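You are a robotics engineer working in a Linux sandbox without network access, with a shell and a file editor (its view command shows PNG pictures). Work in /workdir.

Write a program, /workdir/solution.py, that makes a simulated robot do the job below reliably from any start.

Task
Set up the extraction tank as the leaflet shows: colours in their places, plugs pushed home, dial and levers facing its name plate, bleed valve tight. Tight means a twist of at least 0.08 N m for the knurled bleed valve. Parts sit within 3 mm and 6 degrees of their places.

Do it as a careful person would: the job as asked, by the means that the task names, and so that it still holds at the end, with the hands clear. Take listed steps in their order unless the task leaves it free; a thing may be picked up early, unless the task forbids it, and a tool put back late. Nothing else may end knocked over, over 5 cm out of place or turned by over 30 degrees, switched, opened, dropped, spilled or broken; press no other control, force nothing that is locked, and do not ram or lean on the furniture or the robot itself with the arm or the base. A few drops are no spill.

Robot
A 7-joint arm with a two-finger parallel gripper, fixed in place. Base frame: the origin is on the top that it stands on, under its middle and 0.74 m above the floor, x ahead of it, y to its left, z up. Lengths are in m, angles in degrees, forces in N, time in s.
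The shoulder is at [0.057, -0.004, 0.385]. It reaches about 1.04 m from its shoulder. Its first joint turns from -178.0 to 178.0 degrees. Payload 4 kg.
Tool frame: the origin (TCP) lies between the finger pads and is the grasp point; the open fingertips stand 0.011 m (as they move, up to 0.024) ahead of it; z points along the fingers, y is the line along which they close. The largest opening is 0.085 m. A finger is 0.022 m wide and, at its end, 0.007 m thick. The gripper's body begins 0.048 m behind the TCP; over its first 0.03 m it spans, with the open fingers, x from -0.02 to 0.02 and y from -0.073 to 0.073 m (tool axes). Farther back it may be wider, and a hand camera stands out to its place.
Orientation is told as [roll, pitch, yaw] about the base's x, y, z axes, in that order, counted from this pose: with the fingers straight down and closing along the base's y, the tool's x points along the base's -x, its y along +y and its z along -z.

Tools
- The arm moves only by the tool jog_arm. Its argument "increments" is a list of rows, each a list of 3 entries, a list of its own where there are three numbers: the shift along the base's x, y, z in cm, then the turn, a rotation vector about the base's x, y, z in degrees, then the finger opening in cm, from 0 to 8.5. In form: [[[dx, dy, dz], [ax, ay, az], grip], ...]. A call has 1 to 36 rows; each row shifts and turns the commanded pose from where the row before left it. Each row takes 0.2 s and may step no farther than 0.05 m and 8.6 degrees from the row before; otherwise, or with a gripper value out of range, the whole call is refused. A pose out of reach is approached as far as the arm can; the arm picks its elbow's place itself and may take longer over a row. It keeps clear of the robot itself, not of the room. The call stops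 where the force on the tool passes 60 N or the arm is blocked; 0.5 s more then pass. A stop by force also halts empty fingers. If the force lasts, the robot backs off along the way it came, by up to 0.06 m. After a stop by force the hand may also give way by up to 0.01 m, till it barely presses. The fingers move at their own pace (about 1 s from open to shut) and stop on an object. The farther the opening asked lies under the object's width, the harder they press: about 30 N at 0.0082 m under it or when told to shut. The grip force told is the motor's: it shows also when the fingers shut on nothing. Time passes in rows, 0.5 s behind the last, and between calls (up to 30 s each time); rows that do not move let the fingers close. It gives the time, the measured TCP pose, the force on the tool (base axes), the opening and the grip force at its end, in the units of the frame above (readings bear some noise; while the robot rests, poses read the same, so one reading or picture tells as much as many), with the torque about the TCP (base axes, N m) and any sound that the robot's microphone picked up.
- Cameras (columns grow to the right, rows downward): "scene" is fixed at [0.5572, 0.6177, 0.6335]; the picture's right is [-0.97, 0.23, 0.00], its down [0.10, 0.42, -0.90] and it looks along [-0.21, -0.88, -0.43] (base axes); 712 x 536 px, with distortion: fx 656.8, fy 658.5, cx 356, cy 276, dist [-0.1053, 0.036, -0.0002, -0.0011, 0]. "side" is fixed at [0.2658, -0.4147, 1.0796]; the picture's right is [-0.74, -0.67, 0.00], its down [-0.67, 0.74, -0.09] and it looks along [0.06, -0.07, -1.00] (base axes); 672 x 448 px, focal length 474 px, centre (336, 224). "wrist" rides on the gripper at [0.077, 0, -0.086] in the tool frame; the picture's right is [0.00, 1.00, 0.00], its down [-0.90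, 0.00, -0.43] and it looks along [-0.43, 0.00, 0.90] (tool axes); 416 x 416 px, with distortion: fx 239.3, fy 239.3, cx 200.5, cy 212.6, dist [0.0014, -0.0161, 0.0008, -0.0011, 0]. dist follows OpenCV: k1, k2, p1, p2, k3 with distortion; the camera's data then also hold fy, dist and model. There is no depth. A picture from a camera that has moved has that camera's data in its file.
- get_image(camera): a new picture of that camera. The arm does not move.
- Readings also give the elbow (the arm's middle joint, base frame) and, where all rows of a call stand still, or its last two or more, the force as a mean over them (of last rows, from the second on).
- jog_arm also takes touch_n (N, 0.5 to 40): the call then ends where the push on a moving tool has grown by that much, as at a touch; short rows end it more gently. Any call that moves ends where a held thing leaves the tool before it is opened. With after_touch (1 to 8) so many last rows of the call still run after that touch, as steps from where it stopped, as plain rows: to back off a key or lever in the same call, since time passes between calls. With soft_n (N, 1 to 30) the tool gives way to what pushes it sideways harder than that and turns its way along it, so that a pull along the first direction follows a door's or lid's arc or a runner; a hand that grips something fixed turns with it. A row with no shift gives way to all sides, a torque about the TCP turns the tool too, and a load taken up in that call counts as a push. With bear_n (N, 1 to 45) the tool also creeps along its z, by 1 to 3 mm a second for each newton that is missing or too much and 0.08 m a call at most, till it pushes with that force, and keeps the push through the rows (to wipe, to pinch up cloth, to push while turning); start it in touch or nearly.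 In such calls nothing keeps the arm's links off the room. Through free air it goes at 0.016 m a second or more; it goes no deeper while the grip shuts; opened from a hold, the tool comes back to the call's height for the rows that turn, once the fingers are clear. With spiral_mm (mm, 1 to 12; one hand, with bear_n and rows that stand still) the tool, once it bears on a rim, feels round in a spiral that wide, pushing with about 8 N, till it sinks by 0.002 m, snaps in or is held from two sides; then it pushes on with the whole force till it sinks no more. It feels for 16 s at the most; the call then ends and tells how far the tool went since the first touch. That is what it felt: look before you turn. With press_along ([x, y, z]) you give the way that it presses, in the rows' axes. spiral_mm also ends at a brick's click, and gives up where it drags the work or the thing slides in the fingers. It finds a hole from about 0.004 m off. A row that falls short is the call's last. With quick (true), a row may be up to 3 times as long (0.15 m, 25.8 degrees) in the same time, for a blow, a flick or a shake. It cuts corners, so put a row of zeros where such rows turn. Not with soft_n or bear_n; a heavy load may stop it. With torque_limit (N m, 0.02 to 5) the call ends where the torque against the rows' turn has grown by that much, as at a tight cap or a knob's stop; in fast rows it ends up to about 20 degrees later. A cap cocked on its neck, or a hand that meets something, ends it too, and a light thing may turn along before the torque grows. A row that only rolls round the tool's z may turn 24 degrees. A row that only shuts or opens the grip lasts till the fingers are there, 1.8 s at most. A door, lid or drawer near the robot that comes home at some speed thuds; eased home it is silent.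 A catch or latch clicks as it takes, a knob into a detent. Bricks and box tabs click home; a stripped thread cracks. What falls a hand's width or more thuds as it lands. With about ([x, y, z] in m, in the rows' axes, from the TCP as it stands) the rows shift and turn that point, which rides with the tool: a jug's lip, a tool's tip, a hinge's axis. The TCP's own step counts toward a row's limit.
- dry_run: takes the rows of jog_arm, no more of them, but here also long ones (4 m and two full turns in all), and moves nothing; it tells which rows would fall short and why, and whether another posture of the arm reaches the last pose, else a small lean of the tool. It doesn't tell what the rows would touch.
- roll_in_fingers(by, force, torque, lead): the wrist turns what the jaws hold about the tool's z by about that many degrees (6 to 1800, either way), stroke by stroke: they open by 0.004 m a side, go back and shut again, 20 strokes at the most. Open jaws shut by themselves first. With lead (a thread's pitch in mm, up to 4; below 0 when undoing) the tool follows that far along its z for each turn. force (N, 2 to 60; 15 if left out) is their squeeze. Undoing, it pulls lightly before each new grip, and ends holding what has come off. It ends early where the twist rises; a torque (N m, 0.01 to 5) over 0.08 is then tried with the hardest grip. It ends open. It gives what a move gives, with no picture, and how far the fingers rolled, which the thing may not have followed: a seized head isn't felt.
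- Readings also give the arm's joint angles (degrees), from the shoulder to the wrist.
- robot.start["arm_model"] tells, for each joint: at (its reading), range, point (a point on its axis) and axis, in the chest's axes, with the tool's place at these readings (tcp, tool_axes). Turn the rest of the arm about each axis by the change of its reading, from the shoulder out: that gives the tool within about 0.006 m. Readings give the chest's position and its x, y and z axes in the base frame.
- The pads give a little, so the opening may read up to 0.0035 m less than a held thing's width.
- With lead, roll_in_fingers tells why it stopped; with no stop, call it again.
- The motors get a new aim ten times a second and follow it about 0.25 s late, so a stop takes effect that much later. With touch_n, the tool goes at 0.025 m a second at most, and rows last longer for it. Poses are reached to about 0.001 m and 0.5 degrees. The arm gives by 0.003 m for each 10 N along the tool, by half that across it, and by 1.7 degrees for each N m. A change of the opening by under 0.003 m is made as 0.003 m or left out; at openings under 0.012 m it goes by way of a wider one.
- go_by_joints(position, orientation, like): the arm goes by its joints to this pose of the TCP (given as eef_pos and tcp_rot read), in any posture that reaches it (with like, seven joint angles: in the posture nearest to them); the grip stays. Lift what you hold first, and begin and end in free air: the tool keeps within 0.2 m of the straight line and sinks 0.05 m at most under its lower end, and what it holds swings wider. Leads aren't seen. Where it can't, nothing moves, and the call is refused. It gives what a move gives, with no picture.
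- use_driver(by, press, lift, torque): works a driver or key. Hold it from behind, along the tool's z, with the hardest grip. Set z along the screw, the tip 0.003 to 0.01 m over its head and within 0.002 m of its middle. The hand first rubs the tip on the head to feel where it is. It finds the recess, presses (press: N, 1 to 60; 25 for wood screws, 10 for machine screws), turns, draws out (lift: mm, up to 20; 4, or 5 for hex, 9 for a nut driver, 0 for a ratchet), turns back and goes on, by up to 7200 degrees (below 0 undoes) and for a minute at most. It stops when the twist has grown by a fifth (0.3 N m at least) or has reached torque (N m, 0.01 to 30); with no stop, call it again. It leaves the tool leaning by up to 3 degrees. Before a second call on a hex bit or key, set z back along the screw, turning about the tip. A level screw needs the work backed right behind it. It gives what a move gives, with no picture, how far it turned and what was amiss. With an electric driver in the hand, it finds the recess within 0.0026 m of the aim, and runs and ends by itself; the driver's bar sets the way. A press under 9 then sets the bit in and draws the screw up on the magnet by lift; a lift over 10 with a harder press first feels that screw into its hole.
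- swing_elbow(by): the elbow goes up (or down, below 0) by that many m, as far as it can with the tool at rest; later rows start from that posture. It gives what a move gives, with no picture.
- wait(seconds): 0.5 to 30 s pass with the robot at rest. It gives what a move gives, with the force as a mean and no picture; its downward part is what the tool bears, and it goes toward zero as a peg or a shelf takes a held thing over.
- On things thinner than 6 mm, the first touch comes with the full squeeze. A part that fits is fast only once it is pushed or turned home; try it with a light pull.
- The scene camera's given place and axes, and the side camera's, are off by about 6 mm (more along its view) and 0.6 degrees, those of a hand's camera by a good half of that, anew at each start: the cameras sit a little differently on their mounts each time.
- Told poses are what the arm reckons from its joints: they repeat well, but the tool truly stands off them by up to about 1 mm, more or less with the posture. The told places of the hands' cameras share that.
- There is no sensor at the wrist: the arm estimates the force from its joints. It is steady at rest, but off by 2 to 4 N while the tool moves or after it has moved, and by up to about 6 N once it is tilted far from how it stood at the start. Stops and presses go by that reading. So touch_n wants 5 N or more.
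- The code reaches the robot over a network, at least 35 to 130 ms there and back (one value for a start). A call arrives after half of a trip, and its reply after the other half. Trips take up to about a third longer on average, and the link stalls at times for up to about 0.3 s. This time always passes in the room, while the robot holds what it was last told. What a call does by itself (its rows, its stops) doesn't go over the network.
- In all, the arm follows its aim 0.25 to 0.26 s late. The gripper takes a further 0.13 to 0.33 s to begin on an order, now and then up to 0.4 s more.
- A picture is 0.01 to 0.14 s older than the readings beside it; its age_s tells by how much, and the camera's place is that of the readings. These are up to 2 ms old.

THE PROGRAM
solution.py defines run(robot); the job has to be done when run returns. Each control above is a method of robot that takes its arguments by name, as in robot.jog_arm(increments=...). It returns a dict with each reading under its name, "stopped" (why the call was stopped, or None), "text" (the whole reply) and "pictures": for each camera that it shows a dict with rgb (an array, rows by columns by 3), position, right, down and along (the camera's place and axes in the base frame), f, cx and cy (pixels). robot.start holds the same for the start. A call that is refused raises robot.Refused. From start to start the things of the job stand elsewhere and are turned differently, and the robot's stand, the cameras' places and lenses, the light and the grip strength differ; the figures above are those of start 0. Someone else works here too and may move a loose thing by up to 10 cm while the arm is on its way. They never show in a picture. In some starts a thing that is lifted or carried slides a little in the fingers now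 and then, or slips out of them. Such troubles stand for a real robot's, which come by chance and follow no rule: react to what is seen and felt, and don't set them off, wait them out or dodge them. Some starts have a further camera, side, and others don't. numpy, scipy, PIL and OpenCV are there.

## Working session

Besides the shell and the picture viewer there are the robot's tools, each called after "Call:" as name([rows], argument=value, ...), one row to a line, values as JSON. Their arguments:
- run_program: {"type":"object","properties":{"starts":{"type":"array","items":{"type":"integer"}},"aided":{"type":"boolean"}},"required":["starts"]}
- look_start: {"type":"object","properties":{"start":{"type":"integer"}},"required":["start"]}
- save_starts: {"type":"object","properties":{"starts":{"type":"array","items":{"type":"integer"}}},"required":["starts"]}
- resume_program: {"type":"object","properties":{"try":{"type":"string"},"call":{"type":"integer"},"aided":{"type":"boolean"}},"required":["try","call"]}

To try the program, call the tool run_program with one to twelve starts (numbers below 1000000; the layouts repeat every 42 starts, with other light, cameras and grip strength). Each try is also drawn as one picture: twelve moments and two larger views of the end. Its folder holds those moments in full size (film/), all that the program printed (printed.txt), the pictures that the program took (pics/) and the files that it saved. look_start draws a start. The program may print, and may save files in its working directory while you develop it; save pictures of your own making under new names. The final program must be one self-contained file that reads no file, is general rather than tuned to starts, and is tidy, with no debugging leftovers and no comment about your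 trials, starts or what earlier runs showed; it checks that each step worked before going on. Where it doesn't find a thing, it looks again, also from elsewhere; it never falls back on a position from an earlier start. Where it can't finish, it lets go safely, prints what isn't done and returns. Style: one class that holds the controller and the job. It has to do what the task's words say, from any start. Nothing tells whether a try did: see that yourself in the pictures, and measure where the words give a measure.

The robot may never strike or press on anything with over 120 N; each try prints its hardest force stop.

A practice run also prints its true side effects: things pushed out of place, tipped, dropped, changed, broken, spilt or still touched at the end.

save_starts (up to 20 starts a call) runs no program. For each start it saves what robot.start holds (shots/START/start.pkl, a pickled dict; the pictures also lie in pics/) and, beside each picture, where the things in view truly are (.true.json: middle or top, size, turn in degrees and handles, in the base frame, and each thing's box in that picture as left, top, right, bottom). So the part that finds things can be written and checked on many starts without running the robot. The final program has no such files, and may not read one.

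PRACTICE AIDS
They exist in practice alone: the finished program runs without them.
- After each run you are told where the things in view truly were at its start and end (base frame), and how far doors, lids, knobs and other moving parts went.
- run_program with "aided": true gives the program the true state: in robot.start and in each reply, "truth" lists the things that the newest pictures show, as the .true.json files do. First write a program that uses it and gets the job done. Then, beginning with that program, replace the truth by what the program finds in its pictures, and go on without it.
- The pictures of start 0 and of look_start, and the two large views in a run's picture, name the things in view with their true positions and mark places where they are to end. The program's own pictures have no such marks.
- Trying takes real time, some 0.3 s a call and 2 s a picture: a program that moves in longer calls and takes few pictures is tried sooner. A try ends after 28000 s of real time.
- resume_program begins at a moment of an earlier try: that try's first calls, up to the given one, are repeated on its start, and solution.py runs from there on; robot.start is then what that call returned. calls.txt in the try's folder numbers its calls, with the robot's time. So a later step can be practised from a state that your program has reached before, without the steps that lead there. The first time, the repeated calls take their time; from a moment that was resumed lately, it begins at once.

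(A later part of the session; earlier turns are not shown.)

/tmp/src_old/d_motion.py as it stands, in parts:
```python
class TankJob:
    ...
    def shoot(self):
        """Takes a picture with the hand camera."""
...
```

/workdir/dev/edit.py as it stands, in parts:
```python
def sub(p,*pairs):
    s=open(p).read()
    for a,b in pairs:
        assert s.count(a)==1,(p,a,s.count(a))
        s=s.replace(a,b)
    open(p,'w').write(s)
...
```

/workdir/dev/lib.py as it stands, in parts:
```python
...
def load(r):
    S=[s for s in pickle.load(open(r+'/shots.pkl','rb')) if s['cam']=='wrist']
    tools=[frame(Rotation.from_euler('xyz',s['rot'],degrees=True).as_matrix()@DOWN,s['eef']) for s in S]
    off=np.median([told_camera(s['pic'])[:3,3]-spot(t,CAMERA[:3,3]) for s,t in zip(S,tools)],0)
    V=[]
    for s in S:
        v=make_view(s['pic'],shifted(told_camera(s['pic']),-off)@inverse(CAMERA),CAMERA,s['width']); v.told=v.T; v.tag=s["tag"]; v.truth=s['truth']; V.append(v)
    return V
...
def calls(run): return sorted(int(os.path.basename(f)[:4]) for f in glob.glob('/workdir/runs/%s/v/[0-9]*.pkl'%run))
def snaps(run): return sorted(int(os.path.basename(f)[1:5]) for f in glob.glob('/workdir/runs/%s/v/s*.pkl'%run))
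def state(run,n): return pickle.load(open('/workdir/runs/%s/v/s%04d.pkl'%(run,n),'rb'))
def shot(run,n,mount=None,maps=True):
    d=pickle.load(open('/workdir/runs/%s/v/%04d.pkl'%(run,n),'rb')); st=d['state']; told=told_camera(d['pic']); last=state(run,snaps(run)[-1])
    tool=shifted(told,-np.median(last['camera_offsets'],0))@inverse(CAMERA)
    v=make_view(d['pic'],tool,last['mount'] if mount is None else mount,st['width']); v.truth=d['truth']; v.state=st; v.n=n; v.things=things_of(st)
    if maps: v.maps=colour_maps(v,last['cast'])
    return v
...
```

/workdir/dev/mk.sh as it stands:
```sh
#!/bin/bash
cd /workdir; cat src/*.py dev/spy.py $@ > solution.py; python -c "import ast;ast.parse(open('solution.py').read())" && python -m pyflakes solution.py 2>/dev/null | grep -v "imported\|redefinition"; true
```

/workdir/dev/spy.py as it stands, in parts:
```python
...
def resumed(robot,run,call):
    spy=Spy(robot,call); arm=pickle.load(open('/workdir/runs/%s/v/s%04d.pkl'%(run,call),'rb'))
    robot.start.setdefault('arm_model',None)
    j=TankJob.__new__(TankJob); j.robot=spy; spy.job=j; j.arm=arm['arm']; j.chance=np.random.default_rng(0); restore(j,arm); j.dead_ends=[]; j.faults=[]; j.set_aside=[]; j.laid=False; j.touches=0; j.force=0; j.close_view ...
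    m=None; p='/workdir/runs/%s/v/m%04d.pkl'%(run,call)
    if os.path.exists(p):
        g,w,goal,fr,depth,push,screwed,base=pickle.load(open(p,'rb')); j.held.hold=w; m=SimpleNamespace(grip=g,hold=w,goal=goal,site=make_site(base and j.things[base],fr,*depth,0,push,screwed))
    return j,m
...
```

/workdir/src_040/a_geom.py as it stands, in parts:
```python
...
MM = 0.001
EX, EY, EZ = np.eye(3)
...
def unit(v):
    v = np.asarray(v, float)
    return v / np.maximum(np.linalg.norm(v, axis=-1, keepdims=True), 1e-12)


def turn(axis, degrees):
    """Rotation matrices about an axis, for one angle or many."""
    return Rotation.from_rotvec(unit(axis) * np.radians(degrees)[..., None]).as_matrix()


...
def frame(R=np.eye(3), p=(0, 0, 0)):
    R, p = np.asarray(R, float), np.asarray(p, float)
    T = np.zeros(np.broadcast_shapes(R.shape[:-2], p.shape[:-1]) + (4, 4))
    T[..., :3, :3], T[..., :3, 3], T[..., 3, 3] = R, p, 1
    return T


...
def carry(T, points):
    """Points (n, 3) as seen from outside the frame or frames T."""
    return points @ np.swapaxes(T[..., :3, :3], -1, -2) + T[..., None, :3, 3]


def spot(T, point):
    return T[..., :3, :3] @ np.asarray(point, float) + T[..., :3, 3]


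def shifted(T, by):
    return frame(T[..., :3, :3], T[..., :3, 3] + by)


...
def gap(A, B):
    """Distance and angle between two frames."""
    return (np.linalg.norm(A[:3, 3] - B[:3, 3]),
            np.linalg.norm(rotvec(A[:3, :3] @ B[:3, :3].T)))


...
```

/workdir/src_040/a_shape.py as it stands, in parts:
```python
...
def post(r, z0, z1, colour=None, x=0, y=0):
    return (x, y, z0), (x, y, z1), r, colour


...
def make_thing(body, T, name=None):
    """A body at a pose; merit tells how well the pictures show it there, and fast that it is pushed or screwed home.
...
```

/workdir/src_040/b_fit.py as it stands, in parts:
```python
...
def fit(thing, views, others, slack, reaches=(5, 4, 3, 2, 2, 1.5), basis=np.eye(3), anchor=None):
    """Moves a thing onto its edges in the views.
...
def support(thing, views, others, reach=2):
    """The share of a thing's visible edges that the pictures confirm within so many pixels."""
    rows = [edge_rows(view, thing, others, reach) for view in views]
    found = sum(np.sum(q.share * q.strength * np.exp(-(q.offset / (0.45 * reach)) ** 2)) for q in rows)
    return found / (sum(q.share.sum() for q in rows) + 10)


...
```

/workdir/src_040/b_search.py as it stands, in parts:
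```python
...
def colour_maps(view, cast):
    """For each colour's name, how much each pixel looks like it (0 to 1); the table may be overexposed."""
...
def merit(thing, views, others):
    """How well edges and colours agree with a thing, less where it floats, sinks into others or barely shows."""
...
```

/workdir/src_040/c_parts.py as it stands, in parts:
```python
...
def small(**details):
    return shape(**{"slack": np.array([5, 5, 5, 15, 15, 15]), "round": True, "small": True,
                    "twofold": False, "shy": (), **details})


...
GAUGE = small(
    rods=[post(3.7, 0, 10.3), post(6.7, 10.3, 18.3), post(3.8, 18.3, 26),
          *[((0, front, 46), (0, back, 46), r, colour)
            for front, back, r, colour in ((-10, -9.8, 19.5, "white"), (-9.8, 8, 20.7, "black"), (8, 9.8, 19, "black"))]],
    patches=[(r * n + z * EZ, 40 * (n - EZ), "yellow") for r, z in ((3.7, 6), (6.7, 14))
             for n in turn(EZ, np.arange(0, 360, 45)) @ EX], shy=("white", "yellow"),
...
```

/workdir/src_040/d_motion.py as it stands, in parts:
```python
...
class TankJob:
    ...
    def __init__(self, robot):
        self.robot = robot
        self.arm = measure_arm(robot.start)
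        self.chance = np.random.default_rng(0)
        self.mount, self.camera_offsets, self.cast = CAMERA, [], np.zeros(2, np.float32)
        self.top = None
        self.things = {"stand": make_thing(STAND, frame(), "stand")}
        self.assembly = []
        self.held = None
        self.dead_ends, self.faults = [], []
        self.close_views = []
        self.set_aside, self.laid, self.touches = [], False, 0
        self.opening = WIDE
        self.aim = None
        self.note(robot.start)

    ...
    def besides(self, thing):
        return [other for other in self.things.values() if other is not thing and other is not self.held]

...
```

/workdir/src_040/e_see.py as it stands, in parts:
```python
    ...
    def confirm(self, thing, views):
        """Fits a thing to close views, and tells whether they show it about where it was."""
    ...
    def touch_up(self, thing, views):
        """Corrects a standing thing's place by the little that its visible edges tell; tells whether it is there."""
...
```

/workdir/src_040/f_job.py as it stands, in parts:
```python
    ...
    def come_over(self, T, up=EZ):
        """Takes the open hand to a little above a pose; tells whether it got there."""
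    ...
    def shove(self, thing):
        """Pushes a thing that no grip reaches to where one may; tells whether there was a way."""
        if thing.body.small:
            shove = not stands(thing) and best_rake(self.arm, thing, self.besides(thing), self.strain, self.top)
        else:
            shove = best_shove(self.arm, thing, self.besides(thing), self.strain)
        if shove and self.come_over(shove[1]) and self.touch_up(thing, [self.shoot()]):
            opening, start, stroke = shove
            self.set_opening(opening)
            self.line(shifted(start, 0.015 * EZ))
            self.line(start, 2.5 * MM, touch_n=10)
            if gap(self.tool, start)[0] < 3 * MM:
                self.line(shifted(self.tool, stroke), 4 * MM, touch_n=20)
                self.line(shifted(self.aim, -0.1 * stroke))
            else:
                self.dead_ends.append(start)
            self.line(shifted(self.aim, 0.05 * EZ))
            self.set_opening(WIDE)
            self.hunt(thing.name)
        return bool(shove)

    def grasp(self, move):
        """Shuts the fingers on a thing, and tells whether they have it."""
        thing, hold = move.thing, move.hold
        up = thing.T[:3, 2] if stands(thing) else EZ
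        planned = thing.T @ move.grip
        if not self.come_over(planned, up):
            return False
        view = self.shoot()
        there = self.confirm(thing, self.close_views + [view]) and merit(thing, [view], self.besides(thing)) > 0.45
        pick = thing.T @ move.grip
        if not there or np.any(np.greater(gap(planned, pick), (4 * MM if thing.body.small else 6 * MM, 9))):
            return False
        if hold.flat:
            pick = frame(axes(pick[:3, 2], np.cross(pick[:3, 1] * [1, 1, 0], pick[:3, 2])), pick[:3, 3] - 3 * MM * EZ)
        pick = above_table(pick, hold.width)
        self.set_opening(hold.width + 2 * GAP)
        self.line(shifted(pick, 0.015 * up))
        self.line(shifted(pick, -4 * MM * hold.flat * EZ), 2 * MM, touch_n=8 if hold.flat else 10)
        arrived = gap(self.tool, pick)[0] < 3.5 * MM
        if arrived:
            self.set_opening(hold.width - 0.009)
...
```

```bash
cd /workdir; cat > dev/t46.py <<'E'
exec(open('/workdir/dev/lib2.py').read())
cases=[c for c in pickle.load(open('/tmp/gcases.pkl','rb')) if c[4]['tilt']==90 and c[3]['gauge'].T[2,1]>0.9 and c[4]['foot_top_z'][1]<0.0215]
print(len(cases),[c[4]['foot_top_z'] for c in cases][:4])
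def build(R,back,cap,top,front,ys):
    rods=[post(3.7,0,10.3,y=ys),post(6.7,10.3,18.3,y=ys),post(3.8,18.3,26,y=ys),((0,front,46),(0,back,46),R,'black'),((0,-10,46),(0,front,46),19.5,'white'),((0,back-3,46),(0,top,46),cap,'black')]
    return small(rods=rods,round=False)
def score(p):
    B=build(*p); s=[]
    for run,n,V,th,q in cases:
        T=th['gauge'].T; z=unit(T[:3,2]*[1,1,0]); c=spot(T,[0,0,.04])*[1,1,0]+0.01*EZ; R=np.c_[np.cross(EZ,z),EZ,z]
        t=make_thing(B,frame(R,c-0.04*z)); oth=[o for nm,o in th.items() if nm!='gauge']
        fit(t,V,oth,[2,2,.01,.01,.01,3],(3,2,2)); s.append(support(t,V,oth))
    return np.mean(s)
p=np.array([20.7,8,19,9.8,-9.8,0]); best=score(p); print(p,best)
for step in (0.6,0.6,0.3,0.3):
    for k in range(6):
        for d in (step,-step):
            q=p.copy(); q[k]+=d
            if q[4]<-9.9 or q[1]>q[3]-0.1: continue
            s=score(q)
            if s>best: p,best=q,s; break
    print(p.round(1),round(best,3),flush=True)
E
OMP_NUM_THREADS=1 python dev/t46.py; grep -h -A3 "choose gauge.*w41" runs/040*/log.txt | head -0; for r in runs/040*; do awk '/choose gauge.*w41/{s=1} s&&/^  load/{printf "%s ", $3; s=0}' $r/log.txt; done
```

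```text
12 [[0.0, 0.02], [0.0, 0.02], [0.0, 0.02], [0.0, 0.02]]
[20.7  8.  19.   9.8 -9.8  0. ] 0.5234946700110548
[20.7  8.6 19.  10.4 -9.2  0.6] 0.557
[20.7  9.2 18.4 11.  -8.6  0.6] 0.585
[20.7  9.2 18.4 11.  -8.9  0.6] 0.587
[20.7  9.2 18.4 11.  -8.9  0.6] 0.587
0.61 0.72 0.71 0.72 0.69 0.58 0.53 
```

```bash
cd /workdir; cat > dev/t47.py <<'E'
exec(open('/workdir/dev/lib2.py').read())
cases=pickle.load(open('/tmp/gcases.pkl','rb'))
for run,n in (('040_start174',302),('040_start174',309)):
    cs=[c for c in calls(run) if c<=n][-3:]; V=[shot(run,c) for c in cs]; cases.append((run,n,V,V[-1].things,dict(tilt=93,centre=[0,0,.014])))
for run,n,V,th,q in cases:
    last=state(run,snaps(run)[-1])
    for v in V: v.maps=colour_maps(v,last['cast'])
def variant(discs):
    d={k:getattr(GAUGE,k) for k in ('shy','mark','heights','foot','berths','berth_depth','round','rests','holds')}
    return small(rods=[post(3.7, 0, 10.3), post(6.7, 10.3, 18.3), post(3.8, 18.3, 26)]+[((0,a,46),(0,b,46),r,c) for a,b,r,c in discs],patches=[(r * n + z * EZ, 40 * (n - EZ), "yellow") for r, z in ((3.7, 6), (6.7, 14)) for n in turn(EZ, np.arange(0, 360, 45)) @ EX],**d)
for face,front,back,cf,top,cap in eval(sys.argv[1]):
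    B=variant([(face,front,19.5,'white'),(front,back,20.7,'black'),(cf,top,cap,'black')]); L=[];S=[]
    for run,n,V,th,q in cases:
        t=make_thing(B,th['gauge'].T); oth=[o for nm,o in th.items() if nm!='gauge']
        for _ in range(2): fit(t,V,oth,[3,3,3,9,9,9],(3,2,2,1.5))
        m=merit(t,V[:2],oth); low=carry(t.T,B.points)[:,2].min()
        if q['tilt']<45: S.append([m,(spot(t.T,[0,0,0.0334])-q['centre'])@t.T[:3,1]/MM]); continue
        if abs(t.T[2,1])<0.9 or abs(low)>2.5*MM: continue
        t.T=shifted(t.T,-low*EZ); L.append([(t.T[2,3]-q['centre'][2]+0.0334*np.cos(np.radians(q['tilt'])))/MM,low/MM,m,merit(t,V[2:],oth)])
    L=np.array(L);S=np.array(S)
    print((face,front,back,cf,top,cap),len(L),'tip %.2f+-%.2f low %.2f+-%.2f'%(L[:,0].mean(),L[:,0].std(),L[:,1].mean(),L[:,1].std()),'m2',np.percentile(L[:,2],[0,50]).round(2),'m1',np.percentile(L[:,3],[0,10,50]).round(2),'stand',np.percentile(S[:,0],[0,50]).round(2),np.median(S[:,1]).round(2),flush=True)
E
(OMP_NUM_THREADS=1 python dev/t47.py "[(-10,-9.8,8,8,9.8,19),(-10.4,-9.6,8.5,5,10.3,18.5),(-10.4,-9.6,8.5,8.5,10.3,18.5),(-10,-9.8,8.5,5,10.3,18.5)]" > /tmp/o1 & OMP_NUM_THREADS=1 python dev/t47.py "[(-10.4,-10.2,8.5,5,10.3,18.5),(-10.4,-10.2,8.5,8.5,10.3,19),(-10.4,-10.2,8.5,8.5,10.4,18.5),(-10.2,-10,8.3,5,10.5,18.7)]" > /tmp/o2; wait); cat /tmp/o1 /tmp/o2
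```

```text
(-10, -9.8, 8, 8, 9.8, 19) 28 tip -0.02+-0.77 low 1.01+-0.78 m2 [0.73 0.85] m1 [0.37 0.43 0.62] stand [0.75 0.95] 0.79
(-10.4, -9.6, 8.5, 5, 10.3, 18.5) 28 tip 1.27+-0.89 low -0.05+-0.76 m2 [0.64 0.85] m1 [0.43 0.53 0.73] stand [0.71 0.93] 0.79
(-10.4, -9.6, 8.5, 8.5, 10.3, 18.5) 28 tip 1.02+-0.76 low 0.11+-0.72 m2 [0.66 0.83] m1 [0.45 0.53 0.73] stand [0.77 0.92] 0.81
(-10, -9.8, 8.5, 5, 10.3, 18.5) 28 tip 0.87+-0.86 low 0.35+-0.75 m2 [0.64 0.86] m1 [0.46 0.51 0.67] stand [0.72 0.97] 0.72
(-10.4, -10.2, 8.5, 5, 10.3, 18.5) 28 tip 1.24+-0.86 low -0.02+-0.75 m2 [0.64 0.86] m1 [0.48 0.54 0.7 ] stand [0.73 0.96] 1.08
(-10.4, -10.2, 8.5, 8.5, 10.3, 19) 28 tip 0.67+-0.86 low 0.22+-0.81 m2 [0.72 0.85] m1 [0.44 0.51 0.73] stand [0.78 0.93] 1.12
(-10.4, -10.2, 8.5, 8.5, 10.4, 18.5) 28 tip 1.03+-0.70 low 0.11+-0.70 m2 [0.67 0.84] m1 [0.47 0.52 0.72] stand [0.8  0.94] 1.14
(-10.2, -10, 8.3, 5, 10.5, 18.7) 28 tip 1.02+-0.78 low 0.16+-0.72 m2 [0.66 0.87] m1 [0.43 0.55 0.7 ] stand [0.7  0.95] 0.95
```

```bash
cd /workdir; python - <<'E'
import sys; sys.path.insert(0,'dev')
from edit import *
sub('src/f_job.py',('''        """Shuts the fingers on a thing, and tells whether they have it."""
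''','''        """Shuts the fingers on a thing, and tells whether they have it.

        It balks if a last look doesn't show the thing there, and asks less of that look each time in a row.
        """
'''),('''        view = self.shoot()
        there = self.confirm(thing, self.close_views + [view]) and merit(thing, [view], self.besides(thing)) > 0.45
        pick = thing.T @ move.grip
        if not there or np.any(np.greater(gap(planned, pick), (4 * MM if thing.body.small else 6 * MM, 9))):
            return False
''','''        view, least = self.shoot(), 0.45 - 0.1 * min(self.balks, 2)
        there = self.confirm(thing, self.close_views + [view]) and merit(thing, [view], self.besides(thing)) > least
        pick = thing.T @ move.grip
        if not there or np.any(np.greater(gap(planned, pick), (4 * MM if thing.body.small else 6 * MM, 9))):
            self.balks += 1
            self.dead_ends += [planned] * (self.balks > 2)
            return False
        self.balks = 0
'''),('''        if shove and self.come_over(shove[1]) and self.touch_up(thing, [self.shoot()]):
            opening, start, stroke = shove
''','''        if shove and self.come_over(shove[1]):
            opening, start, stroke = shove
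            if not self.touch_up(thing, [self.shoot()]):
                self.dead_ends.append(start)
                return True
'''))
sub('src/d_motion.py',("self.set_aside, self.laid, self.touches = [], False, 0","self.set_aside, self.laid, self.touches, self.balks = [], False, 0, 0"))
sub('dev/spy.py',("j.touches=0;","j.touches=j.balks=0;"))
E
f(){ awk -v a=$2 -v b=$3 '{if($1~/^[0-9]+$/)n=$1} n>=a&&n<=b' runs/040_start$1/log.txt | sed 's/ M \[[^]]*\]//; s/mF: \[[^]]*\]//; s/jog_//; s/  */ /g; s/ cpu.*//' | grep -v "search.*False" | cut -c1-150; echo =====; }; f 180 104 112; f 178 350 392; f 182 368 380; grep -n "HUNT tank" -B8 -A16 runs/040_start195/log.txt | cut -c1-120
```

```text
 105 226s [ 0. 0. -4.] p [ 441.6 -279.4 45.9] F [ 1.8 0. -0.6] w50.0 g34 
 106 227s [-0.1 0.2 -2. ] p [ 441.4 -279.3 44. ] F [ 2.2 -0.2 -0.9] w50.0 g34 
 107 229s [ 0. 0. -16.] touch=8 p [ 441.4 -279.1 29.9] F [ 3.8 -0.1 3.1] w50.0 g34 
 peck -0.2
 108 230s [0. 0. 0.] p [ 441.2 -279.2 27.6] F [ 2. -0.2 -0.4] w56.8 g0 
 109 232s [ 0. 0. 10.] p [ 441.8 -279.4 38.4] F [ 2.2 -0.5 -1. ] w56.8 g0 
 110 233s [ 0. 0. 40.] p [ 441.5 -279. 78.1] F [ 1.9 -1.1 -1.9] w56.8 g0 
 111 234s [0. 0. 0.] p [ 441.5 -279.1 77.9] F [ 2.2 -0.7 -1.5] w84.8 g0 
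 put True
SNAP 111 locate red tube
 confirm 117 red tube 2 True 1.04 
 choose red tube -> board cost 16.7 w18.0 pick45 place43 cam- tip [-0.5 -2.3 33.5]
 TRAVEL FAILED
 take False
SNAP 117 locate red tube
 confirm 121 red tube 2 True 0.98 
 choose red tube -> board cost 20.2 w18.0 pick45 place45 cam+ tip [-0.3 -1.4 34.7]
 confirm 123 red tube 3 True 0.99 
=====
 351 877s [ 0. 0. -35.] p [419.2 139.8 26.3] F [1.6 0.7 1.3] w85.2 g0 
 352 879s [ 0. 0. -15.] touch=10 p [419.4 139.7 11.3] F [-2.4 1. 0.8] w85.2 g0 
 353 881s [ 7.5 26.9 -0.2] touch=20 p [427. 166.2 11.8] F [ 0.1 -0.4 0.2] w85.2 g0 
 354 882s [-0.7 -2.7 0. ] p [425.5 164.1 11.5] F [-1. 0.4 0.9] w85.2 g0 
 355 883s [ 0. 0. 50.] p [426.4 163.4 61.7] F [-1.1 0.7 0.2] w85.2 g0 
 HUNT stopcock 1
 search 363 stopcock 1 3 True 1.06 
 touch_up board [-0.4 -0.6] sup 0.72 
 confirm 363 red cartridge 3 True 0.94 
SNAP 363 locate stopcock 1
 confirm 368 stopcock 1 2 True 1.16 
 touch_up board [0.5 0.1] sup 0.64 
 shove True
SNAP 368 locate stopcock 1
 confirm 373 stopcock 1 2 True 1.09 
 touch_up board [0.3 0.1] sup 0.71 
 choose stopcock 1 flat -> ground cost 7.1 w26.0 pick0 place2 cam- tip [-5.8 -7.7 25.1]
 confirm 375 stopcock 1 3 True 1.11 
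 376 934s [0. 0. 0.] p [427.5 135.1 73.7] F [-1. 0.7 0.7] w34.3 g0 
 377 935s [ 0.3 -0.7 -33.9] p [427.6 134.9 39.8] F [-1.2 0.4 2.4] w34.3 g0 
 378 938s [ 0. 0. -19.] touch=8 p [427.9 134.2 24.7] F [-0.8 1. 2.7] w34.3 g0 stop 10: TOUCH
 379 940s [0. 0. 0.] p [428.1 133. 29.6] F [-2.4 -3.3 12.1] w18.4 g17 
 380 942s [0. 0. 0.] p [428.8 132.6 30.9] F [-0.6 1.3 1. ] w33.6 g0 
 381 943s [ 0. 0. 10.] p [427.5 134.1 34.3] F [-1. 0.6 0.7] w33.6 g0 
 382 944s [ 0. 0. 40.] p [427.6 133.9 74.1] F [-0.3 0.3 1.1] w33.6 g0 
 383 946s [0. 0. 0.] p [427.6 134.2 74.3] F [-0.5 0.7 2.5] w84.8 g0 
 take False
SNAP 383 locate stopcock 1
 search 387 stopcock 1 2 True 1.04 
 confirm 387 stopcock 1 2 True 1.04 
 touch_up board [-0.7 -0. ] sup 0.59 
 choose stopcock 1 flat -> ground cost 15.8 w26.0 pick15 place16 cam- tip [-3.3 -6.8 24.1]
 confirm 389 stopcock 1 3 True 1.11 
 390 963s [0. 0. 0.] p [421.5 141.4 75.7] F [-1.9 0.7 1.8] w33.6 g0 
 391 964s [ -0.3 0.1 -34.9] p [422.1 142.5 41.5] F [-2.7 0.3 0.5] w34.0 g0 
 392 966s [ 0. 0. -19.] touch=8 p [421.9 142.5 25.9] F [-0.6 0.8 0.3] w34.0 g1 stop 10: TOUCH
=====
 368 867s [0. 0. 0.] p [368. 168.2 25.2] F [-0.3 2.8 -2.5] w14.4 g31 
 grip 369 59 
 take True
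 370 869s [ 0. 0. 12.] p [368.2 168.7 36.7] F [ 3.1 2.2 -1.5] w14.4 g32 
 371 870s [ 0. 0. 23.] p [367.9 168.3 60.4] F [ 2.7 1.9 -1.6] w14.4 g32 
 374 879s [ 0. 0. -6.] p [531. 2.9 85.7] F [-0.4 2.1 -0.8] w14.4 g32 
 load 375 0.52 slid [0. 0. 0.] [0. 0. 0.] 
 touch_up board [0. 0.] sup 0.16 
 put False
SNAP 375 locate board
 376 880s [0. 0. 6.] p [530.6 2.9 91.3] F [-0.2 2.1 -1.4] w14.4 g32 
 confirm 382 board 2 True 1.13 
 confirm 382 blue cartridge 2 True 0.92 
 confirm 382 stopcock 3 2 True 0.95 
 choose stopcock 1 -> board cost 9.8 w14.9 pick44 place44 cam+ tip [ 0.3 0.1 27.9]
=====
14-  search 20 red tube 6 True 1.09 
15-  search 20 yellow tube 6 True 1.05 
16-  search 20 blue tube 6 True 1.06 
17-  search 20 stopcock 1 6 True 1.17 
18-  search 20 stopcock 2 6 True 1.11 
19-  search 20 stopcock 3 6 True 1.11 
20-SNAP 20 locate tank cpu 73
21-  confirm 24 tank 2 False 0.37 
22: HUNT tank
23-  search 30 tank 3 True 1.07 
24-SNAP 30 locate tank cpu 77
25-  confirm 35 tank 2 True 1.10 
26-SNAP 35 locate tank cpu 78
27-  confirm 40 tank 2 True 1.12 
28-  confirm 42 tank 1 True 1.02 
29-SNAP 42 install rack cpu 78
30-SNAP 42 locate rack cpu 78
31-  confirm 46 rack 2 True 1.22 
32- choose rack  -> ground cost 10.3 w32.0 pick30 place30 cam+ tip [ 1.5 -0.  14.4]
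33-  confirm 48 rack 3 True 1.26 
34-    49 175s jog_ [0. 0. 0.]  p [824.3 380.4  91.9] F [-2.  -3.8 -1.7] M [ 45. -26.  20.] w40.0 g0 mF: [-1.95, -3.84, 
35-    50 176s jog_ [ -0.1  -0.  -35.2]  p [823.8 380.   56.4] F [-3.1 -3.1 -0.6] M [ 44. -35.  34.] w40.0 g0 
36-    51 179s jog_ [ -0.   -0.1 -15. ] touch=10 p [823.6 380.2  41. ] F [-2.1 -4.3 -0.5] M [ 57. -34.  25.] w40.0 g0 
37-    52 180s jog_ [0. 0. 0.]  p [823.6 380.1  40.9] F [-2.3 -4.6 -0.3] M [ 58. -33.  25.] w32.0 g32 mF: [-2.13, -4.43,
38-  grip 53 74 
```

```bash
cd /workdir; dev/mk.sh; cp -r src src_041
```

```text
(no output)
```

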